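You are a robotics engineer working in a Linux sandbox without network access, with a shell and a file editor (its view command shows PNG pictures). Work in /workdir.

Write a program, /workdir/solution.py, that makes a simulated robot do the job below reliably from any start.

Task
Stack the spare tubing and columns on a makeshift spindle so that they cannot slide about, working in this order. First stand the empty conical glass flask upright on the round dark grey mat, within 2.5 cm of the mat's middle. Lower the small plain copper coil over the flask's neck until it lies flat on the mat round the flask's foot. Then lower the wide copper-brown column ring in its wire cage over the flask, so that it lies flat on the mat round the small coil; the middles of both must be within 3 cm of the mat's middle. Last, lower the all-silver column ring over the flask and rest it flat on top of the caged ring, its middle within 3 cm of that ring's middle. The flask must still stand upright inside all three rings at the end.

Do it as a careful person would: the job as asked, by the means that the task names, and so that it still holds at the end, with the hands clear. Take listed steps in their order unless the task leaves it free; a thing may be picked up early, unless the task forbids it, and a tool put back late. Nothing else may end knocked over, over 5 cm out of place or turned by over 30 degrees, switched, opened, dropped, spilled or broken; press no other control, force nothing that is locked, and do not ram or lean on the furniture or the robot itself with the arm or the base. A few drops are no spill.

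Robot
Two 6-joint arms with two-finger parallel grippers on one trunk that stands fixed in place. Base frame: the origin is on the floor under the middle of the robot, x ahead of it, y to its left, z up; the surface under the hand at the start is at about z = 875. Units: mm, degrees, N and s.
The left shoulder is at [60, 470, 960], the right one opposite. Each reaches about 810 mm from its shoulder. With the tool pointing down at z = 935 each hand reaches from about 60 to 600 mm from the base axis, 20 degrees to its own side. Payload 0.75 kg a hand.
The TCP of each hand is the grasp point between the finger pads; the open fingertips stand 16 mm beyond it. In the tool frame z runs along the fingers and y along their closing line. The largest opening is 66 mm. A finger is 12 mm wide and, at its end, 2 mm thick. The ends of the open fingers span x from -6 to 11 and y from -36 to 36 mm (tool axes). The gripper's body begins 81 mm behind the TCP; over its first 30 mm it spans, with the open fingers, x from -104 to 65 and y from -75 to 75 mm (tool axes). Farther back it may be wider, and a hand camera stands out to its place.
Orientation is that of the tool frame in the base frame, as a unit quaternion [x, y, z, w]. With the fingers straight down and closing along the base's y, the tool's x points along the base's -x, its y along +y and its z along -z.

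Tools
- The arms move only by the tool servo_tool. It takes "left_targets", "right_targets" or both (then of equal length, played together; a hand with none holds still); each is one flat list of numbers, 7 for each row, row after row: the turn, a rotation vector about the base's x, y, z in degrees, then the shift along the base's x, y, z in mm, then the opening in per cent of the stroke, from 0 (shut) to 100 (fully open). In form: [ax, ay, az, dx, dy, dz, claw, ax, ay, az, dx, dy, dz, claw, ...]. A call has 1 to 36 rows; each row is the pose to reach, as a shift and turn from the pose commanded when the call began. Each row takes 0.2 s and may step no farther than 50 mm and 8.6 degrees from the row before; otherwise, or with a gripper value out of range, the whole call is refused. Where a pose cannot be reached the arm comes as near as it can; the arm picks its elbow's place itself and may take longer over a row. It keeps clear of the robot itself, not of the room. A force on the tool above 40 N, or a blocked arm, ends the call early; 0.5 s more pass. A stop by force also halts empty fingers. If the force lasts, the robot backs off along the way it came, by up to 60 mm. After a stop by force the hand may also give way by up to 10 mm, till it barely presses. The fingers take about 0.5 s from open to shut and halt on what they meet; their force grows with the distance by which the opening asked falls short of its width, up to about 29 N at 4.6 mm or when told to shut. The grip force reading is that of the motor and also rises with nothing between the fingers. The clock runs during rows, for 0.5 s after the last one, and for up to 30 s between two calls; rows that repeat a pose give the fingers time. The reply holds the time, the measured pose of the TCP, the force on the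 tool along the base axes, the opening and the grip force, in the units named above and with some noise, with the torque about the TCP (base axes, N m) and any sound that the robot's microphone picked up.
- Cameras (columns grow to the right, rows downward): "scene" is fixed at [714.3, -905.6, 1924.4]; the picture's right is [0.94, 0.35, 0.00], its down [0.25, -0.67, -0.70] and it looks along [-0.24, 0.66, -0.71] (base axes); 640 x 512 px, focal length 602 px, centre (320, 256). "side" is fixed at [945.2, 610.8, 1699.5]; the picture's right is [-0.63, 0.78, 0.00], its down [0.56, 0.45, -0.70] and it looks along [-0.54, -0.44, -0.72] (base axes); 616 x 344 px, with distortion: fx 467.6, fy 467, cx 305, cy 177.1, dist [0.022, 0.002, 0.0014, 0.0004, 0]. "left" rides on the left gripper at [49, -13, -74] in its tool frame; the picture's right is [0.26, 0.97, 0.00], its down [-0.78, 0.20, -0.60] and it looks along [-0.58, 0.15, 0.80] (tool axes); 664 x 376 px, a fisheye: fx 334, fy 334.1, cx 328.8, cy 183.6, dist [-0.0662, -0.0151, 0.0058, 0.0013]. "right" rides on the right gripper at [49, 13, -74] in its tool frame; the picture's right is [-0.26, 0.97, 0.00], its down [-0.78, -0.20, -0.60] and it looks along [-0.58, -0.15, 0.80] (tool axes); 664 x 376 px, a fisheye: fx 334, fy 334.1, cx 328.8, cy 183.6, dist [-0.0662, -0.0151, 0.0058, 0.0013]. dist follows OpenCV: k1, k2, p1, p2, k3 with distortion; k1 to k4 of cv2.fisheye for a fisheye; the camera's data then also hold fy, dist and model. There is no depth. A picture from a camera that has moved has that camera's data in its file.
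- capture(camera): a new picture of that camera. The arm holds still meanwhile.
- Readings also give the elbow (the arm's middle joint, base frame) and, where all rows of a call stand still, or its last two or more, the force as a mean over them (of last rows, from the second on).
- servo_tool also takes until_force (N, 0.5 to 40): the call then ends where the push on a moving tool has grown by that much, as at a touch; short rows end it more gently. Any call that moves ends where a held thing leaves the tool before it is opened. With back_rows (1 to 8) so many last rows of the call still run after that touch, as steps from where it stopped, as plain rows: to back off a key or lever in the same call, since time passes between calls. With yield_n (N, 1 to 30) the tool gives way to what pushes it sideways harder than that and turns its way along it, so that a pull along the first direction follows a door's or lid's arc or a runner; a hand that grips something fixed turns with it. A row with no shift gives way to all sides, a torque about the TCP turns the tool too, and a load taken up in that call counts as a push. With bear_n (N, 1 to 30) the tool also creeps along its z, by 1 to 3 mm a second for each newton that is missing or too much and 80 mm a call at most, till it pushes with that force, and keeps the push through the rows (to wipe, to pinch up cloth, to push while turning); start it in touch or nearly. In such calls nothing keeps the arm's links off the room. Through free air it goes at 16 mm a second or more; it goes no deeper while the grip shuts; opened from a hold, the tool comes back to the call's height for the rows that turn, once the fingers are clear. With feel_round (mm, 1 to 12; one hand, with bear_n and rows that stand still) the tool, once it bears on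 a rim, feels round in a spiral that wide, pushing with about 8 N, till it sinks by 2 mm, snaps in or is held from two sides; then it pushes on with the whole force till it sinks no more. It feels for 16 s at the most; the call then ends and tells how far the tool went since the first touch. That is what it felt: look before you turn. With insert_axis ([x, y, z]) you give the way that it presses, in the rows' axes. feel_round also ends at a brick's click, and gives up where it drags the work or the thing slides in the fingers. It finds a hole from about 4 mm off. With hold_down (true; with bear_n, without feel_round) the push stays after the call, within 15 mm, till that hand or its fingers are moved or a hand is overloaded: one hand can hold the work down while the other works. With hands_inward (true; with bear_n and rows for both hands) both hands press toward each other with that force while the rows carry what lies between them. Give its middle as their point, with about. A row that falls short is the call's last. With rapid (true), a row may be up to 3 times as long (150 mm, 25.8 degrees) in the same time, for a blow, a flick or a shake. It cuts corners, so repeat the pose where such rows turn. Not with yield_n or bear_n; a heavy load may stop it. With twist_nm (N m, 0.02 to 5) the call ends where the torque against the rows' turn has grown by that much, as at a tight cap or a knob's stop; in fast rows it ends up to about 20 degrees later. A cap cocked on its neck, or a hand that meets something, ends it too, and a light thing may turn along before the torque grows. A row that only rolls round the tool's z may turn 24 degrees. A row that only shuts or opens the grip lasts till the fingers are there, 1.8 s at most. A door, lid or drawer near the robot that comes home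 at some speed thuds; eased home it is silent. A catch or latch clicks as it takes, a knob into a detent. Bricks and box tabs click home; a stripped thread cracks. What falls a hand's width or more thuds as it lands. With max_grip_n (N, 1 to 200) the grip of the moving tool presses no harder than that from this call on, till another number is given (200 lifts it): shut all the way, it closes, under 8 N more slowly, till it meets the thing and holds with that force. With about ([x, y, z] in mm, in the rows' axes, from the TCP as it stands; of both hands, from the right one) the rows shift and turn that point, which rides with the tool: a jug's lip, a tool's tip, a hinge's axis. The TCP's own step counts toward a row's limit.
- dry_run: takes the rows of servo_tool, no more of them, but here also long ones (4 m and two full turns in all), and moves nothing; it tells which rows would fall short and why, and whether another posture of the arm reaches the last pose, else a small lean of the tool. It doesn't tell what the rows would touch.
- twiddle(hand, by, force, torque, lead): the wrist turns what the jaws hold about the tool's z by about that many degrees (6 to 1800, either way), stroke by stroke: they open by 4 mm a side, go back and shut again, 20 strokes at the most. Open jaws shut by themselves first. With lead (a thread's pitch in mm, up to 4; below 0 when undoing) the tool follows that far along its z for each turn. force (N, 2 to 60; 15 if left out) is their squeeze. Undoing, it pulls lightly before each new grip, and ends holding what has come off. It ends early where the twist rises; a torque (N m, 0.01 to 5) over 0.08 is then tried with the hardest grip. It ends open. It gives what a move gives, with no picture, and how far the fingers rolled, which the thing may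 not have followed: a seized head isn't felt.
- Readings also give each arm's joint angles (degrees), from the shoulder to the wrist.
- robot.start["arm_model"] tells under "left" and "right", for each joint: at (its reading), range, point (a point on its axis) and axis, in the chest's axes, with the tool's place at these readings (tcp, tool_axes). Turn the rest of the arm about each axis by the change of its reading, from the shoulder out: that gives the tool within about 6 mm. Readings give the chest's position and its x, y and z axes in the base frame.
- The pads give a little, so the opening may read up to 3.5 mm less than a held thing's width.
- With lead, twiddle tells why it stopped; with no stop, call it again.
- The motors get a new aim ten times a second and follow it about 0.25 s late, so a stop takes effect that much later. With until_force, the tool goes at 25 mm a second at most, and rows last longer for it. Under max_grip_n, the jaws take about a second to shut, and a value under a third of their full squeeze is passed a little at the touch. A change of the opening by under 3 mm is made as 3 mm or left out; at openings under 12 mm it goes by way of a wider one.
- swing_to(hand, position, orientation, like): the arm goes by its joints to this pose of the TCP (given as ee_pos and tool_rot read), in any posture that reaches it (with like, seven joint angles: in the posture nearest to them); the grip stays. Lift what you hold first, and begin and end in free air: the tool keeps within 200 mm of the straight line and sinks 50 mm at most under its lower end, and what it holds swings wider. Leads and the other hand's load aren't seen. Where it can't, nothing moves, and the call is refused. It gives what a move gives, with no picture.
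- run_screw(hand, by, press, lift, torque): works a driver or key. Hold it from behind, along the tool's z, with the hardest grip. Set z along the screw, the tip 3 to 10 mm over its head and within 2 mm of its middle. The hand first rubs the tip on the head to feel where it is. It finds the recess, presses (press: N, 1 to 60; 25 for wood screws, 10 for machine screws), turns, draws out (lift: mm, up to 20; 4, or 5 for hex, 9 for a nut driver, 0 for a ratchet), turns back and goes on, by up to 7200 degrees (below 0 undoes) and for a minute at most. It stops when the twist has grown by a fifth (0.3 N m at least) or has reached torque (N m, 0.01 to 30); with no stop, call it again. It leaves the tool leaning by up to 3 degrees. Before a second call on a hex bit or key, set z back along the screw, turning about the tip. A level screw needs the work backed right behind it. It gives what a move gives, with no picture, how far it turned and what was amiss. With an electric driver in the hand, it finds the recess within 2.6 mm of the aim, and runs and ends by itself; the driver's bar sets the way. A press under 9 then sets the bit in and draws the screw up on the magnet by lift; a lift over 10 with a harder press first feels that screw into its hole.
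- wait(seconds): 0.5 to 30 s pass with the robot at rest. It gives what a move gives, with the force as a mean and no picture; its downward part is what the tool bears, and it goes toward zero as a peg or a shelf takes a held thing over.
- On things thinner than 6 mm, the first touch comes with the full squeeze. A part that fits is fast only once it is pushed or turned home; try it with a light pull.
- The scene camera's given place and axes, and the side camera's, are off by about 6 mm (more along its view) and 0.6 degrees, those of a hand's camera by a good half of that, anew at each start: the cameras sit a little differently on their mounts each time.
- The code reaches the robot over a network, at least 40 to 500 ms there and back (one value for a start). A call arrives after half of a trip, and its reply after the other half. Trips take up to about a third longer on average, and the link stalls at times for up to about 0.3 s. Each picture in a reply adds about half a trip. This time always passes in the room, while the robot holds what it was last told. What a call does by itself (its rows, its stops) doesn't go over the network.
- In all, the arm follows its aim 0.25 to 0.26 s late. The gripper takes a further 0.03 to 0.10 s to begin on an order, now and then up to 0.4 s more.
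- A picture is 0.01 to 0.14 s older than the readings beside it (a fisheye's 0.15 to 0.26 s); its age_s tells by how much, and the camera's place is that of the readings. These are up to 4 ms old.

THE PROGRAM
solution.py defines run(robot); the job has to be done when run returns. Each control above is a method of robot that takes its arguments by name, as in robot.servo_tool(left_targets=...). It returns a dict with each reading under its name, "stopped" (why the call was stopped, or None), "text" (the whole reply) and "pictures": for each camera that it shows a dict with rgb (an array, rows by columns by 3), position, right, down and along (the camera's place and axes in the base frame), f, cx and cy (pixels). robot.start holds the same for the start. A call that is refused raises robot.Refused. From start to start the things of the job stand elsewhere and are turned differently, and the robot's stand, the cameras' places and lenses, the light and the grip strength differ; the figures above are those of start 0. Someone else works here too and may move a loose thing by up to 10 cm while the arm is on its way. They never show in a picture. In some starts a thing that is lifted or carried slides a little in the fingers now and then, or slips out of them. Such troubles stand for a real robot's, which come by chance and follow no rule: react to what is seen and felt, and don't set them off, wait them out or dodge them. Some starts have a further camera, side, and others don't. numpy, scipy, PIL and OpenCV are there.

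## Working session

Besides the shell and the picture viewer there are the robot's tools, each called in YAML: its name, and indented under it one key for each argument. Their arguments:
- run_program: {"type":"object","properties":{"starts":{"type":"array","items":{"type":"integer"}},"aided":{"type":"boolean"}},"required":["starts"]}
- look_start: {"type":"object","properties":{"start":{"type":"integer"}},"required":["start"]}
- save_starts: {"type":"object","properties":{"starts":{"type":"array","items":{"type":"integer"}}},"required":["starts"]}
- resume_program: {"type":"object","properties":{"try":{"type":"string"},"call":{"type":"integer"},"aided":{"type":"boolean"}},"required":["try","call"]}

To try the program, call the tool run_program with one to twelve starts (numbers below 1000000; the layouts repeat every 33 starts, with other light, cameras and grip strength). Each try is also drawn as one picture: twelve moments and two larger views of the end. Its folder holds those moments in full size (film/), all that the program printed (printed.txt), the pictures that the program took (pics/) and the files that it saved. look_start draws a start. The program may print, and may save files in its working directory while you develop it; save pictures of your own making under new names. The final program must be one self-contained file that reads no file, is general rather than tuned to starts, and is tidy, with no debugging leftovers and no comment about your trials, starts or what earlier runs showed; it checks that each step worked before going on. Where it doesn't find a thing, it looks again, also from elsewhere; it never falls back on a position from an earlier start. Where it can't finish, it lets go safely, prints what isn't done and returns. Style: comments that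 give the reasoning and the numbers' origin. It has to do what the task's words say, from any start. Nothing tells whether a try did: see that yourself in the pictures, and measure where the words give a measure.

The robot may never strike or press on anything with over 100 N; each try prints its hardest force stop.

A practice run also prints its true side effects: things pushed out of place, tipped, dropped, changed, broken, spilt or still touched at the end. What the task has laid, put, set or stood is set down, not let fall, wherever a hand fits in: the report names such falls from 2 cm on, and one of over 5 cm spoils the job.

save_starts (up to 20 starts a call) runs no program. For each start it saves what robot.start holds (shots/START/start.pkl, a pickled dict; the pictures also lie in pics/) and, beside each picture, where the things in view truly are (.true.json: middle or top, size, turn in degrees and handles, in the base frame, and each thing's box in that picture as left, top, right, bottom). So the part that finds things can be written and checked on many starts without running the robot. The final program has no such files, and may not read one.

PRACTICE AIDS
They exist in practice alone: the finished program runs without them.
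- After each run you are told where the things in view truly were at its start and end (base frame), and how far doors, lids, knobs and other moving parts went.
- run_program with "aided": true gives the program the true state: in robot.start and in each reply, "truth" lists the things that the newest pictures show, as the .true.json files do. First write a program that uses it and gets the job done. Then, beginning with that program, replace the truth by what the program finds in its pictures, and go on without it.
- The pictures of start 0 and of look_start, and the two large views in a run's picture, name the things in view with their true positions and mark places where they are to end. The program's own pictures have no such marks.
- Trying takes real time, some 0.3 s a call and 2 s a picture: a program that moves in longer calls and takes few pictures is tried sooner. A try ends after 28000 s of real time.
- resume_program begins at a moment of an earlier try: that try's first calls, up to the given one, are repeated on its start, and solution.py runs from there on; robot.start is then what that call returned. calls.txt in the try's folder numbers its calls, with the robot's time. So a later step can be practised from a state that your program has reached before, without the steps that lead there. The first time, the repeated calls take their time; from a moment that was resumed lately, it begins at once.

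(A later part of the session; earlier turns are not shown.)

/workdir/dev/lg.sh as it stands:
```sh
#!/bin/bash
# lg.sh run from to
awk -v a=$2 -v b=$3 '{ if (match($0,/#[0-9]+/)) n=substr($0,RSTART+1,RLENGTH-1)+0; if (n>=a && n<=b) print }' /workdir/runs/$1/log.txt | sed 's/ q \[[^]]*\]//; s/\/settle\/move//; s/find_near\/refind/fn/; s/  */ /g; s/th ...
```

run_program:
  starts: [17,18,19,20,21,22,23,24]
  aided: true

```text
start 17: the program ran to its end; ended at 181 s after 104 calls; force stops 0; side effects: none; picture: runs/012_start17/film.png
truly, at the start (base frame, mm): conical flask middle [473.0, 179.0, 928.0], turned 160.0 degrees; mouse mat middle [402.0, -51.0, 876.0], turned -90.0 degrees; tubing coil middle [297.0, 190.0, 883.0], turned 3.0 degrees; capillary column middle [336.0, 455.0, 892.0], turned 92.0 degrees; packed column middle [432.0, -420.0, 892.0], turned -140.0 degrees; crimp cap middle [580.0, -130.0, 958.0], turned -90.0 degrees; autosampler vial middle [568.0, -25.0, 896.0], turned -90.0 degrees; autosampler vial middle [568.0, 41.0, 896.0], turned -90.0 degrees; crimp cap middle [580.0, -170.0, 958.0], turned -90.0 degrees; headspace vial middle [580.0, -130.0, 918.0], turned -90.0 degrees; autosampler vial middle [568.0, 85.0, 896.0], turned -90.0 degrees; headspace vial middle [580.0, -170.0, 918.0], turned -90.0 degrees; crimp cap middle [580.0, -210.0, 958.0], turned -90.0 degrees; vial rack middle [590.0, 30.0, 885.0], turned -90.0 degrees; autosampler vial middle [612.0, -25.0, 896.0], turned -90.0 degrees; centrifuge tube middle [594.0, 208.0, 938.0], turned -90.0 degrees
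truly, at the end (base frame, mm): conical flask middle [402.0, -53.0, 931.0], turned 106.0 degrees; mouse mat middle [402.0, -51.0, 876.0], turned -90.0 degrees; tubing coil middle [398.0, -51.0, 886.0], turned -41.0 degrees; capillary column middle [396.0, -52.0, 895.0], turned -55.0 degrees; packed column middle [397.0, -50.0, 929.0], turned -58.0 degrees; crimping ram middle [630.0, -410.0, 1028.0], slid to -0.0 (shut 0.0, open 45.0); crimping press lever middle [633.0, -455.0, 1242.0], turned to -0.0 degrees (shut 0.0, open 65.0); vortex mixer speed dial middle [595.0, 508.0, 911.0], turned to 0.0 degrees (shut 0.0, open 240.0); marker pen middle [555.0, 610.0, 884.0], turned -86.0 degrees; centrifuge tube middle [594.0, 312.0, 938.0], turned -90.0 degrees; block heater power switch middle [574.0, 670.0, 919.0], turned to -0.0 degrees (shut 0.0, open 20.0); sample reader scan key middle [593.0, -668.0, 898.0], slid to -0.0 (shut 0.0, open 2.0); crimp cap middle [580.0, -210.0, 958.0], turned -90.0 degrees; block heater heat dial middle [564.0, 718.0, 917.0], turned to 0.0 degrees (shut 0.0, open 270.0); sample prep upper drawer middle [440.0, 460.0, 734.0], slid to 0.0 (shut 0.0, open 360.0); centrifuge tube middle [646.0, 312.0, 938.0], turned -90.0 degrees
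truly, parts that move: crimping ram slides from 0 (shut) to 45 (open) mm: -0 at the start, -0 to -0 on the way, -0 at the end; crimping press lever turns from 0 (shut) to 65 (open) degrees: -0 at the start, -0 to -0 on the way, -0 at the end; sample reader scan key slides from 0 (shut) to 2 (open) mm: -0 at the start, -0 to -0 on the way, -0 at the end; vortex mixer speed dial turns from 0 (shut) to 240 (open) degrees: 0 at the start, 0 to 0 on the way, 0 at the end; block heater power switch turns from 0 (shut) to 20 (open) degrees: -0 at the start, -0 to -0 on the way, -0 at the end; sample prep upper drawer slides from 0 (shut) to 360 (open) mm: 0 at the start, 0 to 0 on the way, 0 at the end; block heater heat dial turns from 0 (shut) to 270 (open) degrees: 0 at the start, 0 to 0 on the way, 0 at the end; sample prep lower drawer slides from 0 (shut) to 360 (open) mm: 0 at the start, 0 to 0 on the way, 0 at the end
The stack stands.

start 18: the program ran to its end; ended at 241 s after 159 calls; force stops 0; side effects: none; picture: runs/012_start18/film.png
truly, at the start (base frame, mm): conical flask middle [498.0, 135.0, 928.0], turned 40.0 degrees; mouse mat middle [366.0, -48.0, 876.0], turned 178.0 degrees; tubing coil middle [362.0, 160.0, 883.0], turned 82.0 degrees; capillary column middle [347.0, 391.0, 892.0], turned 54.0 degrees; packed column middle [405.0, -288.0, 892.0], turned 90.0 degrees; crimp cap middle [580.0, -130.0, 958.0], turned -90.0 degrees; autosampler vial middle [568.0, -25.0, 896.0], turned -90.0 degrees; crimp cap middle [580.0, -170.0, 958.0], turned -90.0 degrees; headspace vial middle [580.0, -130.0, 918.0], turned -90.0 degrees; centrifuge tube middle [594.0, 312.0, 938.0], turned -90.0 degrees; centrifuge tube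 middle [594.0, 208.0, 938.0], turned -90.0 degrees; autosampler vial middle [568.0, 41.0, 896.0], turned -90.0 degrees; crimp cap middle [580.0, -210.0, 958.0], turned -90.0 degrees; headspace vial middle [580.0, -170.0, 918.0], turned -90.0 degrees; autosampler vial middle [568.0, 85.0, 896.0], turned -90.0 degrees; headspace vial middle [580.0, -210.0, 918.0], turned -90.0 degrees
truly, at the end (base frame, mm): conical flask middle [353.0, -44.0, 931.0], turned 5.0 degrees; mouse mat middle [355.0, -43.0, 876.0], turned 178.0 degrees; tubing coil middle [351.0, -39.0, 886.0], turned 45.0 degrees; capillary column middle [350.0, -39.0, 895.0], turned -69.0 degrees; packed column middle [352.0, -37.0, 929.0], turned 130.0 degrees; crimping ram middle [630.0, -410.0, 1028.0], slid to -0.0 (shut 0.0, open 45.0); crimping press lever middle [633.0, -455.0, 1242.0], turned to -0.0 degrees (shut 0.0, open 65.0); vortex mixer speed dial middle [595.0, 508.0, 911.0], turned to 0.0 degrees (shut 0.0, open 240.0); marker pen middle [555.0, 610.0, 884.0], turned -86.0 degrees; centrifuge tube middle [594.0, 312.0, 938.0], turned -90.0 degrees; crimp cap middle [580.0, -210.0, 958.0], turned -90.0 degrees; sample reader scan key middle [593.0, -668.0, 898.0], slid to -0.0 (shut 0.0, open 2.0); block heater heat dial middle [564.0, 718.0, 917.0], turned to 0.0 degrees (shut 0.0, open 270.0); centrifuge tube middle [646.0, 312.0, 938.0], turned -90.0 degrees; vortex mixer cup middle [700.0, 480.0, 973.0], slid to -0.0 (shut 0.0, open 3.0); headspace vial middle [580.0, -210.0, 918.0], turned -90.0 degrees
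truly, parts that move: crimping press lever turns from 0 (shut) to 65 (open) degrees: -0 at the start, -0 to -0 on the way, -0 at the end; sample reader scan key slides from 0 (shut) to 2 (open) mm: -0 at the start, -0 to -0 on the way, -0 at the end; vial upper drawer slides from 0 (shut) to 360 (open) mm: 0 at the start, 0 to 0 on the way, 0 at the end; vortex mixer speed dial turns from 0 (shut) to 240 (open) degrees: 0 at the start, 0 to 0 on the way, 0 at the end; block heater power switch turns from 0 (shut) to 20 (open) degrees: -0 at the start, -0 to -0 on the way, -0 at the end; sample prep upper drawer slides from 0 (shut) to 360 (open) mm: 0 at the start, 0 to 0 on the way, 0 at the end; block heater heat dial turns from 0 (shut) to 270 (open) degrees: 0 at the start, 0 to 0 on the way, 0 at the end; vortex mixer cup slides from 0 (shut) to 3 (open) mm: -0 at the start, -0 to -0 on the way, -0 at the end
Setback: the copper coil meets something 12 mm above its place
Setback: the copper coil meets something 9 mm above its place
The stack stands.

start 19: the program ran to its end; ended at 242 s after 117 calls; force stops 0; side effects: none; picture: runs/012_start19/film.png
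truly, at the start (base frame, mm): conical flask middle [456.0, 259.0, 928.0], turned 37.0 degrees; mouse mat middle [397.0, -23.0, 876.0], turned -100.0 degrees; tubing coil middle [323.0, 276.0, 883.0], turned 29.0 degrees; capillary column middle [386.0, 518.0, 892.0], turned 63.0 degrees; packed column middle [328.0, -376.0, 892.0], turned 94.0 degrees; centrifuge tube middle [594.0, 362.0, 938.0], turned -90.0 degrees; crimping ram middle [630.0, -360.0, 1028.0], slid to -0.0 (shut 0.0, open 45.0); sample reader scan key middle [593.0, -618.0, 898.0], slid to -0.0 (shut 0.0, open 2.0); centrifuge tube middle [646.0, 362.0, 938.0], turned -90.0 degrees; vortex mixer speed dial middle [595.0, 558.0, 911.0], turned to 0.0 degrees (shut 0.0, open 240.0); centrifuge tube middle [594.0, 258.0, 938.0], turned -90.0 degrees; tube rack middle [620.0, 310.0, 905.0], turned -90.0 degrees; crimping press lever middle [633.0, -405.0, 1242.0], turned to -0.0 degrees (shut 0.0, open 65.0); centrifuge tube middle [646.0, 258.0, 938.0], turned -90.0 degrees; vortex mixer cup middle [700.0, 530.0, 973.0], slid to -0.0 (shut 0.0, open 3.0); sample reader middle [665.0, -580.0, 950.0], turned -90.0 degrees
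truly, at the end (base frame, mm): conical flask middle [405.0, -25.0, 931.0], turned -40.0 degrees; mouse mat middle [397.0, -29.0, 876.0], turned -100.0 degrees; tubing coil middle [403.0, -21.0, 886.0], turned -51.0 degrees; capillary column middle [402.0, -20.0, 895.0], turned -70.0 degrees; packed column middle [406.0, -19.0, 929.0], turned -155.0 degrees; crimping ram middle [630.0, -360.0, 1028.0], slid to -0.0 (shut 0.0, open 45.0); crimping press lever middle [633.0, -405.0, 1242.0], turned to -0.0 degrees (shut 0.0, open 65.0); centrifuge tube middle [594.0, 362.0, 938.0], turned -90.0 degrees; vortex mixer speed dial middle [595.0, 558.0, 911.0], turned to 0.0 degrees (shut 0.0, open 240.0); sample reader scan key middle [593.0, -618.0, 898.0], slid to -0.0 (shut 0.0, open 2.0); marker pen middle [555.0, 660.0, 884.0], turned -86.0 degrees; centrifuge tube middle [646.0, 362.0, 938.0], turned -90.0 degrees; centrifuge tube middle [594.0, 258.0, 938.0], turned -90.0 degrees; bench cloth middle [377.0, -782.0, 876.0], its own corners [[266.0, -668.0, 876.0], [261.0, -885.0, 877.0], [481.0, -892.0, 876.0], [486.0, -674.0, 877.0]], 100% lying open; sample prep upper drawer middle [440.0, 510.0, 734.0], slid to 0.0 (shut 0.0, open 360.0); tube rack middle [620.0, 310.0, 905.0], turned -90.0 degrees
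truly, parts that move: crimping ram slides from 0 (shut) to 45 (open) mm: -0 at the start, -0 to -0 on the way, -0 at the end; sample reader scan key slides from 0 (shut) to 2 (open) mm: -0 at the start, -0 to -0 on the way, -0 at the end; vortex mixer speed dial turns from 0 (shut) to 240 (open) degrees: 0 at the start, 0 to 0 on the way, 0 at the end; crimping press lever turns from 0 (shut) to 65 (open) degrees: -0 at the start, -0 to -0 on the way, -0 at the end; vortex mixer cup slides from 0 (shut) to 3 (open) mm: -0 at the start, -0 to -0 on the way, -0 at the end; sample prep upper drawer slides from 0 (shut) to 360 (open) mm: 0 at the start, 0 to 0 on the way, 0 at the end; block heater power switch turns from 0 (shut) to 20 (open) degrees: -0 at the start, -0 to -0 on the way, -0 at the end; sample prep lower drawer slides from 0 (shut) to 360 (open) mm: 0 at the start, 0 to 0 on the way, 0 at the end
Setback: the copper coil meets something 16 mm above its place
Setback: the copper coil is not seen round the flask
The stack stands.

start 20: the program ran to its end; ended at 189 s after 103 calls; force stops 0; side effects: none; picture: runs/012_start20/film.png
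truly, at the start (base frame, mm): conical flask middle [505.0, 214.0, 928.0], turned -71.0 degrees; mouse mat middle [377.0, 0.0, 876.0], turned -87.0 degrees; tubing coil middle [354.0, 215.0, 883.0], turned 1.0 degrees; capillary column middle [331.0, 407.0, 892.0], turned -173.0 degrees; packed column middle [403.0, -230.0, 892.0], turned 96.0 degrees; crimp cap middle [580.0, -80.0, 958.0], turned -90.0 degrees; crimp cap middle [580.0, -120.0, 958.0], turned -90.0 degrees; autosampler vial middle [568.0, 25.0, 896.0], turned -90.0 degrees; headspace vial middle [580.0, -80.0, 918.0], turned -90.0 degrees; crimp cap middle [580.0, -160.0, 958.0], turned -90.0 degrees; headspace vial middle [580.0, -120.0, 918.0], turned -90.0 degrees; autosampler vial middle [568.0, 91.0, 896.0], turned -90.0 degrees; headspace vial middle [580.0, -160.0, 918.0], turned -90.0 degrees; autosampler vial middle [568.0, 135.0, 896.0], turned -90.0 degrees; vial rack middle [590.0, 80.0, 885.0], turned -90.0 degrees; autosampler vial middle [612.0, 25.0, 896.0], turned -90.0 degrees
truly, at the end (base frame, mm): conical flask middle [381.0, 1.0, 931.0], turned -111.0 degrees; mouse mat middle [377.0, 0.0, 876.0], turned -87.0 degrees; tubing coil middle [379.0, 3.0, 886.0], turned -47.0 degrees; capillary column middle [378.0, 1.0, 895.0], turned 61.0 degrees; packed column middle [379.0, 3.0, 929.0], turned 142.0 degrees; crimping ram middle [630.0, -360.0, 1028.0], slid to -0.0 (shut 0.0, open 45.0); centrifuge tube middle [594.0, 362.0, 938.0], turned -90.0 degrees; crimping press lever middle [633.0, -405.0, 1242.0], turned to -0.0 degrees (shut 0.0, open 65.0); vortex mixer speed dial middle [595.0, 558.0, 911.0], turned to 0.0 degrees (shut 0.0, open 240.0); sample reader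 scan key middle [593.0, -618.0, 898.0], slid to -0.0 (shut 0.0, open 2.0); marker pen middle [555.0, 660.0, 884.0], turned -86.0 degrees; centrifuge tube middle [646.0, 362.0, 938.0], turned -90.0 degrees; centrifuge tube middle [594.0, 258.0, 938.0], turned -90.0 degrees; bench cloth middle [377.0, -782.0, 876.0], its own corners [[266.0, -668.0, 876.0], [261.0, -885.0, 877.0], [481.0, -892.0, 876.0], [486.0, -674.0, 877.0]], 100% lying open; tube rack middle [620.0, 310.0, 905.0], turned -90.0 degrees; vortex mixer cup middle [700.0, 530.0, 973.0], slid to -0.0 (shut 0.0, open 3.0)
truly, parts that move: crimping press lever turns from 0 (shut) to 65 (open) degrees: -0 at the start, -0 to -0 on the way, -0 at the end; vortex mixer speed dial turns from 0 (shut) to 240 (open) degrees: 0 at the start, 0 to 0 on the way, 0 at the end; sample prep upper drawer slides from 0 (shut) to 360 (open) mm: 0 at the start, 0 to 0 on the way, 0 at the end; block heater power switch turns from 0 (shut) to 20 (open) degrees: -0 at the start, -0 to -0 on the way, -0 at the end; vortex mixer cup slides from 0 (shut) to 3 (open) mm: -0 at the start, -0 to -0 on the way, -0 at the end; crimping ram slides from 0 (shut) to 45 (open) mm: -0 at the start, -0 to -0 on the way, -0 at the end; sample reader scan key slides from 0 (shut) to 2 (open) mm: -0 at the start, -0 to -0 on the way, -0 at the end; sample prep lower drawer slides from 0 (shut) to 360 (open) mm: 0 at the start, 0 to 0 on the way, 0 at the end
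The stack stands.

start 21: the program ran to its end; ended at 243 s after 110 calls; force stops 0; side effects: none; picture: runs/012_start21/film.png
truly, at the start (base frame, mm): conical flask middle [490.0, 167.0, 928.0], turned 4.0 degrees; mouse mat middle [405.0, -74.0, 876.0], turned -94.0 degrees; tubing coil middle [336.0, 117.0, 883.0], turned -134.0 degrees; capillary column middle [436.0, 326.0, 892.0], turned 80.0 degrees; packed column middle [346.0, -412.0, 892.0], turned -109.0 degrees; block heater heat dial middle [564.0, 718.0, 917.0], turned to 0.0 degrees (shut 0.0, open 270.0); block heater power switch middle [574.0, 670.0, 919.0], turned to -0.0 degrees (shut 0.0, open 20.0); marker pen middle [555.0, 610.0, 884.0], turned -86.0 degrees; crimp cap middle [580.0, -130.0, 958.0], turned -90.0 degrees; crimp cap middle [580.0, -170.0, 958.0], turned -90.0 degrees; crimp cap middle [580.0, -210.0, 958.0], turned -90.0 degrees; headspace vial middle [580.0, -130.0, 918.0], turned -90.0 degrees; autosampler vial middle [568.0, -25.0, 896.0], turned -90.0 degrees; headspace vial middle [580.0, -170.0, 918.0], turned -90.0 degrees; headspace vial middle [580.0, -210.0, 918.0], turned -90.0 degrees; autosampler vial middle [568.0, 41.0, 896.0], turned -90.0 degrees
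truly, at the end (base frame, mm): conical flask middle [409.0, -71.0, 931.0], turned -40.0 degrees; mouse mat middle [405.0, -74.0, 876.0], turned -94.0 degrees; tubing coil middle [408.0, -77.0, 886.0], turned -135.0 degrees; capillary column middle [407.0, -70.0, 895.0], turned 4.0 degrees; packed column middle [410.0, -68.0, 929.0], turned -35.0 degrees; crimping ram middle [630.0, -410.0, 1028.0], slid to -0.0 (shut 0.0, open 45.0); crimping press lever middle [633.0, -455.0, 1242.0], turned to -0.0 degrees (shut 0.0, open 65.0); vortex mixer speed dial middle [595.0, 508.0, 911.0], turned to 0.0 degrees (shut 0.0, open 240.0); marker pen middle [555.0, 610.0, 884.0], turned -86.0 degrees; centrifuge tube middle [594.0, 312.0, 938.0], turned -90.0 degrees; sample reader scan key middle [593.0, -668.0, 898.0], slid to -0.0 (shut 0.0, open 2.0); block heater heat dial middle [564.0, 718.0, 917.0], turned to 0.0 degrees (shut 0.0, open 270.0); crimp cap middle [580.0, -210.0, 958.0], turned -90.0 degrees; centrifuge tube middle [646.0, 312.0, 938.0], turned -90.0 degrees; vortex mixer cup middle [700.0, 480.0, 973.0], slid to -0.0 (shut 0.0, open 3.0); centrifuge tube middle [594.0, 208.0, 938.0], turned -90.0 degrees
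truly, parts that move: block heater heat dial turns from 0 (shut) to 270 (open) degrees: 0 at the start, 0 to 0 on the way, 0 at the end; block heater power switch turns from 0 (shut) to 20 (open) degrees: -0 at the start, -0 to -0 on the way, -0 at the end; crimping ram slides from 0 (shut) to 45 (open) mm: -0 at the start, -0 to -0 on the way, -0 at the end; crimping press lever turns from 0 (shut) to 65 (open) degrees: -0 at the start, -0 to -0 on the way, -0 at the end; sample reader scan key slides from 0 (shut) to 2 (open) mm: -0 at the start, -0 to -0 on the way, -0 at the end; vortex mixer speed dial turns from 0 (shut) to 240 (open) degrees: 0 at the start, 0 to 0 on the way, 0 at the end; vial upper drawer slides from 0 (shut) to 360 (open) mm: 0 at the start, 0 to 0 on the way, 0 at the end; sample prep upper drawer slides from 0 (shut) to 360 (open) mm: 0 at the start, 0 to 0 on the way, 0 at the end
The stack stands.

start 22: the program ran to its end; ended at 212 s after 127 calls; force stops 0; side effects: none; picture: runs/012_start22/film.png
truly, at the start (base frame, mm): conical flask middle [497.0, 39.0, 928.0], turned -44.0 degrees; mouse mat middle [409.0, -112.0, 876.0], turned -91.0 degrees; tubing coil middle [345.0, 78.0, 883.0], turned -30.0 degrees; capillary column middle [362.0, 351.0, 892.0], turned -91.0 degrees; packed column middle [419.0, -478.0, 892.0], turned -58.0 degrees; centrifuge tube middle [594.0, 158.0, 938.0], turned -90.0 degrees; centrifuge tube middle [594.0, 262.0, 938.0], turned -90.0 degrees; autosampler vial middle [568.0, 35.0, 896.0], turned -90.0 degrees; autosampler vial middle [568.0, -9.0, 896.0], turned -90.0 degrees; centrifuge tube middle [646.0, 158.0, 938.0], turned -90.0 degrees; tube rack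 middle [620.0, 210.0, 905.0], turned -90.0 degrees; autosampler vial middle [612.0, 35.0, 896.0], turned -90.0 degrees; crimp cap middle [580.0, -180.0, 958.0], turned -90.0 degrees; centrifuge tube middle [646.0, 262.0, 938.0], turned -90.0 degrees; vial rack middle [590.0, -20.0, 885.0], turned -90.0 degrees; autosampler vial middle [568.0, -75.0, 896.0], turned -90.0 degrees
truly, at the end (base frame, mm): conical flask middle [409.0, -113.0, 931.0], turned -39.0 degrees; mouse mat middle [410.0, -110.0, 876.0], turned -91.0 degrees; tubing coil middle [404.0, -117.0, 886.0], turned -22.0 degrees; capillary column middle [407.0, -111.0, 895.0], turned 162.0 degrees; packed column middle [408.0, -109.0, 929.0], turned 39.0 degrees; crimping ram middle [630.0, -460.0, 1028.0], slid to -0.0 (shut 0.0, open 45.0); crimping press lever middle [633.0, -505.0, 1242.0], turned to -0.0 degrees (shut 0.0, open 65.0); marker pen middle [555.0, 560.0, 884.0], turned -86.0 degrees; vortex mixer speed dial middle [595.0, 458.0, 911.0], turned to 0.0 degrees (shut 0.0, open 240.0); crimp cap middle [580.0, -260.0, 958.0], turned -90.0 degrees; block heater heat dial middle [564.0, 668.0, 917.0], turned to 0.0 degrees (shut 0.0, open 270.0); headspace vial middle [580.0, -260.0, 918.0], turned -90.0 degrees; crimp cap middle [580.0, -220.0, 958.0], turned -90.0 degrees; centrifuge tube middle [594.0, 262.0, 938.0], turned -90.0 degrees; vial upper drawer middle [440.0, -365.0, 734.0], slid to 0.0 (shut 0.0, open 360.0); headspace vial middle [580.0, -220.0, 918.0], turned -90.0 degrees
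truly, parts that move: crimping ram slides from 0 (shut) to 45 (open) mm: -0 at the start, -0 to -0 on the way, -0 at the end; crimping press lever turns from 0 (shut) to 65 (open) degrees: -0 at the start, -0 to -0 on the way, -0 at the end; vortex mixer speed dial turns from 0 (shut) to 240 (open) degrees: 0 at the start, 0 to 0 on the way, 0 at the end; block heater heat dial turns from 0 (shut) to 270 (open) degrees: 0 at the start, 0 to 0 on the way, 0 at the end; sample prep upper drawer slides from 0 (shut) to 360 (open) mm: 0 at the start, 0 to 0 on the way, 0 at the end; vial upper drawer slides from 0 (shut) to 360 (open) mm: 0 at the start, 0 to 0 on the way, 0 at the end; block heater power switch turns from 0 (shut) to 20 (open) degrees: -0 at the start, -0 to -0 on the way, -0 at the end; sample prep lower drawer slides from 0 (shut) to 360 (open) mm: 0 at the start, 0 to 0 on the way, 0 at the end
Setback: the right arm was stopped: stopped in row 5 (right hand): the held thing left the tool; the commanded pose is now the measured one
The stack stands.

start 23: the program ran to its end; ended at 193 s after 113 calls; force stops 0; side effects: none; picture: runs/012_start23/film.png
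truly, at the start (base frame, mm): conical flask middle [455.0, 191.0, 928.0], turned -96.0 degrees; mouse mat middle [429.0, -57.0, 876.0], turned -4.0 degrees; tubing coil middle [350.0, 150.0, 883.0], turned -90.0 degrees; capillary column middle [447.0, 332.0, 892.0], turned 85.0 degrees; packed column middle [367.0, -364.0, 892.0], turned -168.0 degrees; centrifuge tube middle [594.0, 208.0, 938.0], turned -90.0 degrees; centrifuge tube middle [594.0, 312.0, 938.0], turned -90.0 degrees; crimp cap middle [580.0, -130.0, 958.0], turned -90.0 degrees; crimp cap middle [580.0, -170.0, 958.0], turned -90.0 degrees; autosampler vial middle [568.0, -25.0, 896.0], turned -90.0 degrees; headspace vial middle [580.0, -130.0, 918.0], turned -90.0 degrees; crimp cap middle [580.0, -210.0, 958.0], turned -90.0 degrees; autosampler vial middle [568.0, 41.0, 896.0], turned -90.0 degrees; headspace vial middle [580.0, -170.0, 918.0], turned -90.0 degrees; tube rack middle [620.0, 260.0, 905.0], turned -90.0 degrees; autosampler vial middle [568.0, 85.0, 896.0], turned -90.0 degrees
truly, at the end (base frame, mm): conical flask middle [429.0, -59.0, 931.0], turned -150.0 degrees; mouse mat middle [429.0, -57.0, 876.0], turned -4.0 degrees; tubing coil middle [425.0, -53.0, 886.0], turned -85.0 degrees; capillary column middle [425.0, -53.0, 895.0], turned 15.0 degrees; packed column middle [422.0, -54.0, 929.0], turned -81.0 degrees; crimping ram middle [630.0, -410.0, 1028.0], slid to -0.0 (shut 0.0, open 45.0); crimping press lever middle [633.0, -455.0, 1242.0], turned to -0.0 degrees (shut 0.0, open 65.0); vortex mixer speed dial middle [595.0, 508.0, 911.0], turned to 0.0 degrees (shut 0.0, open 240.0); marker pen middle [555.0, 610.0, 884.0], turned -86.0 degrees; centrifuge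 tube middle [594.0, 312.0, 938.0], turned -90.0 degrees; block heater power switch middle [574.0, 670.0, 919.0], turned to -0.0 degrees (shut 0.0, open 20.0); sample reader scan key middle [593.0, -668.0, 898.0], slid to -0.0 (shut 0.0, open 2.0); crimp cap middle [580.0, -210.0, 958.0], turned -90.0 degrees; block heater heat dial middle [564.0, 718.0, 917.0], turned to 0.0 degrees (shut 0.0, open 270.0); centrifuge tube middle [646.0, 312.0, 938.0], turned -90.0 degrees; vortex mixer cup middle [700.0, 480.0, 973.0], slid to -0.0 (shut 0.0, open 3.0)
truly, parts that move: crimping ram slides from 0 (shut) to 45 (open) mm: -0 at the start, -0 to -0 on the way, -0 at the end; crimping press lever turns from 0 (shut) to 65 (open) degrees: -0 at the start, -0 to -0 on the way, -0 at the end; sample reader scan key slides from 0 (shut) to 2 (open) mm: -0 at the start, -0 to -0 on the way, -0 at the end; vortex mixer speed dial turns from 0 (shut) to 240 (open) degrees: 0 at the start, 0 to 0 on the way, 0 at the end; sample prep upper drawer slides from 0 (shut) to 360 (open) mm: 0 at the start, 0 to 0 on the way, 0 at the end; block heater heat dial turns from 0 (shut) to 270 (open) degrees: 0 at the start, 0 to 0 on the way, 0 at the end; vortex mixer cup slides from 0 (shut) to 3 (open) mm: -0 at the start, -0 to -0 on the way, -0 at the end; sample prep lower drawer slides from 0 (shut) to 360 (open) mm: 0 at the start, 0 to 0 on the way, 0 at the end
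The stack stands.

start 24: the program ran to its end; ended at 190 s after 106 calls; force stops 0; side effects: none; picture: runs/012_start24/film.png
truly, at the start (base frame, mm): conical flask middle [463.0, 147.0, 928.0], turned -84.0 degrees; mouse mat middle [411.0, -183.0, 876.0], turned -86.0 degrees; tubing coil middle [318.0, 94.0, 883.0], turned 34.0 degrees; capillary column middle [398.0, 372.0, 892.0], turned 78.0 degrees; packed column middle [391.0, -415.0, 892.0], turned -169.0 degrees; centrifuge tube middle [594.0, 158.0, 938.0], turned -90.0 degrees; centrifuge tube middle [594.0, 262.0, 938.0], turned -90.0 degrees; autosampler vial middle [568.0, 35.0, 896.0], turned -90.0 degrees; crimp cap middle [580.0, -180.0, 958.0], turned -90.0 degrees; autosampler vial middle [568.0, -75.0, 896.0], turned -90.0 degrees; autosampler vial middle [568.0, -9.0, 896.0], turned -90.0 degrees; tube rack middle [620.0, 210.0, 905.0], turned -90.0 degrees; centrifuge tube middle [646.0, 158.0, 938.0], turned -90.0 degrees; crimp cap middle [580.0, -220.0, 958.0], turned -90.0 degrees; headspace vial middle [580.0, -180.0, 918.0], turned -90.0 degrees; autosampler vial middle [612.0, 35.0, 896.0], turned -90.0 degrees
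truly, at the end (base frame, mm): conical flask middle [415.0, -190.0, 931.0], turned -133.0 degrees; mouse mat middle [411.0, -186.0, 876.0], turned -85.0 degrees; tubing coil middle [364.0, -41.0, 884.0], turned 30.0 degrees; capillary column middle [398.0, 372.0, 892.0], turned 78.0 degrees; packed column middle [391.0, -415.0, 892.0], turned -169.0 degrees; vortex mixer speed dial middle [595.0, 458.0, 911.0], turned to 0.0 degrees (shut 0.0, open 240.0); marker pen middle [555.0, 560.0, 884.0], turned -86.0 degrees; centrifuge tube middle [594.0, 262.0, 938.0], turned -90.0 degrees; crimping ram middle [630.0, -460.0, 1028.0], slid to -0.0 (shut 0.0, open 45.0); vortex mixer cup middle [700.0, 430.0, 973.0], slid to -0.0 (shut 0.0, open 3.0); centrifuge tube middle [646.0, 262.0, 938.0], turned -90.0 degrees; vortex mixer middle [690.0, 430.0, 917.0], turned -90.0 degrees; crimping press lever middle [633.0, -505.0, 1242.0], turned to -0.0 degrees (shut 0.0, open 65.0); crimp cap middle [580.0, -260.0, 958.0], turned -90.0 degrees; centrifuge tube middle [594.0, 158.0, 938.0], turned -90.0 degrees; tube rack middle [620.0, 210.0, 905.0], turned -90.0 degrees
truly, parts that move: crimping ram slides from 0 (shut) to 45 (open) mm: -0 at the start, -0 to -0 on the way, -0 at the end; crimping press lever turns from 0 (shut) to 65 (open) degrees: -0 at the start, -0 to -0 on the way, -0 at the end; vortex mixer speed dial turns from 0 (shut) to 240 (open) degrees: 0 at the start, 0 to 0 on the way, 0 at the end; sample prep upper drawer slides from 0 (shut) to 360 (open) mm: 0 at the start, 0 to 0 on the way, 0 at the end; vial upper drawer slides from 0 (shut) to 360 (open) mm: 0 at the start, 0 to 0 on the way, 0 at the end; vortex mixer cup slides from 0 (shut)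 to 3 (open) mm: -0 at the start, -0 to -0 on the way, -0 at the end; block heater heat dial turns from 0 (shut) to 270 (open) degrees: 0 at the start, 0 to 0 on the way, 0 at the end
Setback: the flask is not under the hand
Setback: row 1 steps farther than a row can; nothing moved
Setback: row 1 steps farther than a row can; nothing moved
Setback: row 1 steps farther than a row can; nothing moved
Setback: row 1 steps farther than a row can; nothing moved
Not done, or not seen to be right: copper coil, caged ring, silver ring
```

```bash
cd /workdir; python dev/rs.py 012 | grep -v "low:" | cut -c1-200; dev/lg.sh 012_start24 62 106 175
```

```text
== 012_start17 ['#104', '181s']
   ** moved coil [297.0, 190.0, 883.0] -> [292.0, 194.0, 883.0] tilt 0 at call 35
   end: flask 2 coil 4 cage 6 silver 2 z [931, 886, 895, 929] tilt [0, 0, 0, 0]
== 012_start18 ['#159', '241s']
   ** moved coil [362.0, 160.0, 883.0] -> [355.0, 161.0, 883.0] tilt 0 at call 34
   !! stack/set_down the copper coil meets something 12 mm above its place
   ** moved flask [363.0, -48.0, 931.0] -> [360.0, -41.0, 931.0] tilt 0 at call 53
   ** moved mat [366.0, -47.0, 876.0] -> [363.0, -40.0, 876.0] tilt 0 at call 53
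   !! stack/set_down the copper coil meets something 9 mm above its place
   ** moved flask [359.0, -44.0, 931.0] -> [353.0, -41.0, 931.0] tilt 0 at call 67
   ** moved mat [362.0, -43.0, 876.0] -> [356.0, -40.0, 876.0] tilt 0 at call 67
   ** moved silver [405.0, -288.0, 892.0] -> [406.0, -279.0, 894.0] tilt 2 at call 141
   end: flask 2 coil 6 cage 6 silver 3 z [931, 886, 895, 929] tilt [0, 0, 0, 0]
== 012_start19 ['#117', '242s']
   !! stack/set_down the copper coil meets something 16 mm above its place
   !! stack/aim the copper coil is not seen round the flask
   ** moved silver [328.0, -376.0, 892.0] -> [330.0, -366.0, 894.0] tilt 2 at call 98
   end: flask 9 coil 10 cage 10 silver 4 z [931, 886, 895, 929] tilt [0, 0, 0, 0]
== 012_start20 ['#103', '189s']
   end: flask 4 coil 4 cage 1 silver 2 z [931, 886, 895, 929] tilt [0, 0, 0, 0]
== 012_start21 ['#110', '243s']
   ** moved coil [336.0, 117.0, 883.0] -> [336.0, 109.0, 884.0] tilt 1 at call 38
   ** moved silver [346.0, -412.0, 892.0] -> [339.0, -414.0, 894.0] tilt 1 at call 90
   end: flask 5 coil 4 cage 4 silver 4 z [931, 886, 895, 929] tilt [0, 0, 0, 0]
== 012_start22 ['#127', '212s']
   ** moved coil [345.0, 78.0, 883.0] -> [339.0, 77.0, 884.0] tilt 1 at call 37
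   !! stack/travel the right arm was stopped: stopped in row 5 (right hand): the held thing left the tool; the commanded pose is now the measured one
   ** moved coil [343.0, 71.0, 883.0] -> [336.0, 65.0, 883.0] tilt 0 at call 56
   end: flask 3 coil 9 cage 3 silver 2 z [931, 886, 895, 929] tilt [0, 0, 0, 0]
== 012_start23 ['#113', '193s']
   ** moved coil [350.0, 150.0, 883.0] -> [392.0, 127.0, 883.0] tilt 0 at call 27
   ** moved coil [392.0, 127.0, 883.0] -> [399.0, 124.0, 883.0] tilt 0 at call 28
   ** moved coil [399.0, 124.0, 883.0] -> [407.0, 120.0, 883.0] tilt 0 at call 29
   end: flask 2 coil 6 cage 6 silver 3 z [931, 886, 895, 929] tilt [0, 0, 0, 0]
== 012_start24 ['#102', '190s']
   ** moved coil [318.0, 94.0, 883.0] -> [309.0, 89.0, 883.0] tilt 0 at call 57
   !! stack/miss the flask is not under the hand
   end: flask 6 coil 152 cage 558 silver 787 z [931, 884, 892, 892] tilt [0, 2, 0, 0]
#62 114s take_stock r n0 [ 399.2 -226.2 1043.9] F [ 9. 12.2 1.3] w 5.9 32.4 flask:416,-188,878,t0 coil:391,-187,1024,t1 
survey {'mat': ([410.0, -173.0], 0.34), 'flask': ([413.0, -177.0], 0.34), 'coil': ([310.0, 105.0], 0.3), 'cage': ([401.0, 379.0], 0.47), 'silver': ([392.0, -417.0], 0.4)}
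#65 119s put_aside/put_on_bench/travel r n9 [366.3 -78.1 983.5] F [ -8.5 -15.1 -2.7] w 5.9 33.0 flask:416,-188,878,t0 coil:361,-42,963,t1 
 fit#66 put_aside/put_on_bench/check_hold coil [356.9 -30.1 964.6] d[0.7 0. 0.1] tilt [-0.1 -0.2] m 0.52 s 0.41 true-off [-4.1 11.9 0.6] t1
#67 122s put_aside/put_on_bench/set_down/carry r n10 [366.1 -75.9 905.1] F [2.5 3.8 6. ] w 5.9 32.9 flask:416,-188,878,t0 coil:363,-41,885,t1 
#68 124s put_aside/put_on_bench/set_down/feel_down/move r n2 [365.4 -75.5 899.9] F [ -8.2 -16. -0.2] w 5.7 33.0 flask:416,-188,878,t0 coil:362,-40,880,t1 
#69 125s put_aside/put_on_bench/set_down/feel_down/move r n2 [366. -74.9 896.5] F [ -7.1 -11.4 1.7] w 5.7 32.7 flask:416,-188,878,t0 coil:362,-40,877,t1 
#70 126s put_aside/put_on_bench/set_down/feel_down/move r n2 [368.1 -74.9 895.8] F [-0.3 0.1 7.5] w 5.7 33.0 flask:416,-188,878,t0 coil:365,-40,876,t1 
#71 127s put_aside/put_on_bench/set_down/feel_down/move r n2 [368.1 -74.8 895.7] F [-0.3 0. 7.8] w 5.9 33.1 flask:416,-188,878,t0 coil:364,-40,876,t1 
#72 128s put_aside/put_on_bench/let_go/grip r n3 [367.4 -74.2 895.1] F [-0.4 0.7 6.6] w 15.8 0.0 flask:416,-190,878,t0 coil:364,-40,875,t2 
#73 130s put_aside/put_on_bench/let_go/move r n5 [366.4 -75.1 931. ] F [ 0.9 -2.2 -9.6] w 15.8 0.0 flask:415,-190,878,t0 coil:364,-41,874,t2 
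#74 132s put_aside/put_on_bench/let_go/rise/move r n6 [ 367.1 -71.5 1054.8] F [ 0. -0.6 -9.9] w 15.8 0.1 flask:415,-190,878,t0 coil:364,-41,874,t2 
#75 139s sweep/look_down/move l n31 [ 395.5 492. 1110.1] F [13. 6.2 5.4] w 65.9 0.0 flask:415,-190,878,t0 coil:364,-41,874,t2 
#76 140s sweep/look_down/move l n3 [ 398.3 492.5 1113.6] F [12. 6.3 5.2] w 65.9 0.0 flask:415,-190,878,t0 coil:364,-41,874,t2 
 fit#77 sweep/fn flask [374.8 466.4 873.8] d[-25.2 -23.6 -1.2] tilt [-3.9 4.3] m 0.06 s 1.00 true-off [-40.2 656.4 -4.2] t0
 fit#77 sweep/fn flask [463.7 391.3 858.4] d[-19.8 3.8 -16.6] tilt [3.7 2.3] m 0.08 s 1.00 true-off [ 48.7 581.3 -19.6] t0
 fit#77 sweep/fn flask [465. 371.4 859.6] d[ 2.5 -22.1 -15.4] tilt [-1.4 -2.8] m 0.09 s 1.00 true-off [ 50. 561.4 -18.4] t0
 fit#77 sweep/fn flask [463.6 373.8 864.2] d[ 22.1 1.3 -10.8] tilt [ 0.5 -4.5] m 0.09 s 1.00 true-off [ 48.6 563.8 -13.8] t0
#78 144s sweep/look_down/move l n31 [ 401.2 434.8 1112.2] F [-17.1 -3.6 -8.1] w 65.9 0.0 flask:415,-190,878,t0 coil:364,-41,874,t2 ['left hand out of reach, approached as far 
#79 146s take_stock r n0 [ 367.7 -71.2 1061.7] F [ 2.6 5.8 -2.2] w 15.8 0.1 flask:415,-190,878,t0 coil:364,-41,874,t2 
#80 152s survey/park/move r n24 [ 319.4 -470.6 1105.3] F [13.7 0.8 9.4] w 15.8 0.0 flask:415,-190,878,t0 coil:364,-41,874,t2 
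#81 153s survey/park/move l n22 [ 401.9 435. 1109.9] F [-5.8 -2.2 -2.1] w 65.9 0.0 flask:415,-190,878,t0 coil:364,-41,874,t2 ['left hand out of reach, approached as far as the
survey {'mat': ([410.0, -173.0], 0.34), 'flask': ([413.0, -177.0], 0.34), 'coil': ([358.0, -27.0], 0.0), 'cage': ([401.0, 379.0], 0.47), 'silver': ([392.0, -417.0], 0.4)}
#84 158s sweep/look_down/move l n14 [ 399.9 492.1 1106.4] F [12.3 6.7 4.4] w 65.9 0.1 flask:415,-190,878,t0 coil:364,-41,874,t2 
 fit#85 sweep/fn flask [389.1 457.3 881.7] d[-10.9 -32.7 6.7] tilt [-5.7 1.3] m 0.05 s 1.00 true-off [-25.9 647.3 3.7] t0
 fit#85 sweep/fn flask [461. 393.6 866. ] d[ 1.5 0.1 -9. ] tilt [4.7 0.4] m 0.08 s 1.00 true-off [ 46. 583.6 -12. ] t0
 fit#85 sweep/fn flask [448.8 407.8 877.7] d[ 4.3 -3.7 2.7] tilt [-2.9 -2.3] m 0.07 s 1.00 true-off [ 33.8 597.8 -0.3] t0
 fit#85 sweep/fn flask [379.3 323.6 879.4] d[0.8 2.1 4.4] tilt [-1.9 -0.6] m 0.07 s 1.00 true-off [-35.7 513.6 1.4] t0
#86 162s sweep/look_down/move l n31 [ 401.4 436.2 1106.9] F [-16.9 -3.1 -8.2] w 65.9 0.1 flask:415,-190,878,t0 coil:364,-41,874,t2 ['left hand out of reach, approached as far 
#87 164s take_stock r n0 [ 317.8 -470.8 1104.6] F [5.1 0.2 0.1] w 15.8 0.0 flask:415,-190,878,t0 coil:364,-41,874,t2 
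#88 165s survey/park/move l n22 [ 401.6 436.5 1104.5] F [-13.4 -2.8 -6.8] w 65.9 0.0 flask:415,-190,878,t0 coil:364,-41,874,t2 ['left hand out of reach, approached as far as t
survey {'mat': ([410.0, -173.0], 0.34), 'flask': ([413.0, -177.0], 0.34), 'coil': ([358.0, -27.0], 0.0), 'cage': ([401.0, 379.0], 0.47), 'silver': ([392.0, -417.0], 0.4)}
#91 171s sweep/look_down/move l n14 [ 399.6 493. 1105.7] F [10.7 7. 4.2] w 65.9 0.1 flask:415,-190,878,t0 coil:364,-41,874,t2 
 fit#92 sweep/fn flask [374.6 468.3 878.2] d[-25.4 -21.7 3.2] tilt [-4.5 5.1] m 0.06 s 1.00 true-off [-40.4 658.3 0.2] t0
 fit#92 sweep/fn flask [447. 409.9 883.9] d[ 2.5 -1.6 8.9] tilt [-0.5 -4.3] m 0.08 s 1.00 true-off [ 32. 599.9 5.9] t0
 fit#92 sweep/fn flask [462.4 392.2 857.8] d[ 2.9 -1.3 -17.2] tilt [3.9 2.2] m 0.10 s 1.00 true-off [ 47.4 582.2 -20.2] t0
 fit#92 sweep/fn flask [462.8 391.7 856.2] d[-17.7 1.2 -18.8] tilt [3.3 2.7] m 0.08 s 1.00 true-off [ 47.8 581.7 -21.8] t0
#93 175s sweep/look_down/move l n31 [ 400.4 435.3 1106.9] F [-15.7 -3.1 -6.9] w 65.9 0.1 flask:415,-190,878,t0 coil:364,-41,874,t2 ['left hand out of reach, approached as far 
#94 177s take_stock r n0 [ 317.5 -470.8 1105.5] F [4.3 0.3 0.5] w 15.8 0.1 flask:415,-190,878,t0 coil:364,-41,874,t2 
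#95 178s survey/park/move l n22 [ 401.9 435.7 1103.8] F [-16.4 -3.2 -8.9] w 65.9 0.1 flask:415,-190,878,t0 coil:364,-41,874,t2 ['left hand out of reach, approached as far as t
survey {'mat': ([410.0, -173.0], 0.34), 'flask': ([413.0, -177.0], 0.34), 'coil': ([358.0, -27.0], 0.0), 'cage': ([401.0, 379.0], 0.47), 'silver': ([392.0, -417.0], 0.4)}
#98 183s sweep/look_down/move l n14 [ 399.8 491.9 1107.5] F [12.9 6.5 4.5] w 65.9 0.1 flask:415,-190,878,t0 coil:364,-41,874,t2 
 fit#99 sweep/fn flask [402.4 440.2 882.2] d[ 2.4 -49.8 7.2] tilt [-9.4 2.6] m 0.07 s 1.00 true-off [-12.6 630.2 4.2] t0
 fit#99 sweep/fn flask [463.2 416.3 873.7] d[ 0.7 -1.2 -1.3] tilt [-0.2 1.3] m 0.08 s 1.00 true-off [ 48.2 606.3 -4.3] t0
 fit#99 sweep/fn flask [462.3 375.3 866.4] d[20.8 2.8 -8.6] tilt [-0.1 -4.3] m 0.09 s 1.00 true-off [ 47.3 565.3 -11.6] t0
 fit#99 sweep/fn flask [329. 336.6 869. ] d[-49.5 15.1 -6. ] tilt [3.3 7.6] m 0.12 s 0.74 true-off [-86. 526.6 -9. ] t0
#100 187s sweep/look_down/move l n31 [ 401.6 435.6 1106.8] F [-17.1 -3.7 -8. ] w 65.9 0.2 flask:415,-190,878,t0 coil:364,-41,874,t2 ['left hand out of reach, approached as far
#101 189s take_stock r n0 [ 317.1 -470.7 1106.2] F [ 3.3 -0.2 0.3] w 15.8 0.1 flask:415,-190,878,t0 coil:364,-41,874,t2 
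#102 190s withdraw/park/move l n22 [ 402.5 435.2 1103.9] F [-17. -3.2 -7.8] w 65.9 0.1 flask:415,-190,878,t0 coil:364,-41,874,t2 ['left hand out of reach, approached as far as
END {'flask': ([415.0, -190.0, 931.0], 0), 'mat': ([411.0, -186.0, 876.0], 0), 'coil': ([364.0, -41.0, 884.0], 2), 'cage': ([398.0, 372.0, 892.0], 0), 'silver': ([391.0, -415.
```

```bash
cd /workdir; dev/lg.sh 012_start24 56 61 175; grep -E "^#(7[5-9]|8[0-6]) " runs/012_start24/log.txt | sed 's/F \[[^]]*\]//; s/flask:[^ ]* coil:[^ ]*//; s/  */ /g' | cut -c1-330
```

```text
#56 103s fetch/pick/move r n2 [325. 57. 892.3] F [-0.6 -6.9 -4.6] w 38.2 0.8 flask:416,-188,878,t0 coil:318,94,875,t0 
** moved coil [318.0, 94.0, 883.0] -> [309.0, 89.0, 883.0] tilt 0 at call 57
#57 105s fetch/pick/grip r n3 [323.2 56.9 892.8] F [ -2.6 -10.9 -0.5] w 5.9 33.6 flask:416,-188,878,t0 coil:309,89,875,t0 
#58 106s fetch/pick/move r n3 [322.6 55.2 895.2] F [-1.4 -1.7 -8.1] w 5.7 32.8 flask:416,-188,878,t0 coil:308,87,875,t2 
 fit#59 fetch/pick/check_hold coil [300.7 98.8 875.6] d[-6.4 -4.2 -0.4] tilt [-1.2 0.3] m 0.48 s 0.41 true-off [-7.3 11.8 -1.4] t1
#60 112s stack/travel r n21 [ 399.5 -225.7 1044.2] F [11.3 14.1 4. ] w 5.9 33.2 flask:416,-188,878,t0 coil:392,-186,1024,t1 
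 fit#61 stack/check_hold coil [ 389.6 -177.5 1026. ] d[-0.6 -0.2 -0.1] tilt [ 0.6 -0.5] m 0.51 s 0.42 true-off [-2.4 8.5 1. ] t1
 fit#61 stack/fn flask [ 414.9 -178.7 873.1] d[ 1.8 -1.5 -2.5] tilt [-1.4 -0.1] m 0.44 s 0.16 true-off [-1.1 9.3 -4.9] t0
 fit#61 stack/fn flask [ 413.9 -178.2 875. ] d[ 0.3 -1.5 -0.7] tilt [-0.6 0.2] m 0.45 s 0.16 true-off [-2.1 9.8 -3. ] t0
 fit#61 stack/fn flask [ 409.4 -181.8 875.7] d[ -7.1 -44.1 0. ] tilt [-2.5 2.7] m 0.43 s 0.16 true-off [-6.6 6.2 -2.3] t0
 fit#61 stack/fn flask [544.8 -50.9 870. ] d[ 2.2 5.8 -5.7] tilt [-0.2 0. ] m 0.16 s 0.44 true-off [128.8 137.1 -8. ] t0
!! stack/miss the flask is not under the hand
#75 139s sweep/look_down/move l n31 [ 395.5 492. 1110.1] w 65.9 0.0 q [-27 -6 97 41 95 90] 
#76 140s sweep/look_down/move l n3 [ 398.3 492.5 1113.6] w 65.9 0.0 q [-28 -11 103 45 86 95] 
#78 144s sweep/look_down/move l n31 [ 401.2 434.8 1112.2] w 65.9 0.0 q [-10 15 71 36 125 57] ['left hand out of reach, approached as far as the arm can: row 13 (row 13: joint 5 at its end (1 is at the shoulder); short by 4.0 mm and 5.0 degrees)']
#79 146s take_stock r n0 [ 367.7 -71.2 1061.7] w 15.8 0.1 q [ 64 13 81 -33 67 -119] 
#80 152s survey/park/move r n24 [ 319.4 -470.6 1105.3] w 15.8 0.0 q [ 2 -16 99 -3 101 -60] 
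#81 153s survey/park/move l n22 [ 401.9 435. 1109.9] w 65.9 0.0 q [-10 16 71 34 125 56] ['left hand out of reach, approached as far as the arm can: row 1 (row 1: joint 5 at its end (1 is at the shoulder); short by 6.0 mm and 4.0 degrees)']
#84 158s sweep/look_down/move l n14 [ 399.9 492.1 1106.4] w 65.9 0.1 q [-28 -10 103 45 86 95] 
#86 162s sweep/look_down/move l n31 [ 401.4 436.2 1106.9] w 65.9 0.1 q [-10 16 71 34 125 57] ['left hand out of reach, approached as far as the arm can: row 13 (row 13: joint 5 at its end (1 is at the shoulder); short by 4.0 mm and 6.0 degrees)']
```

View /workdir/runs/012_start24/ov/061.jpg

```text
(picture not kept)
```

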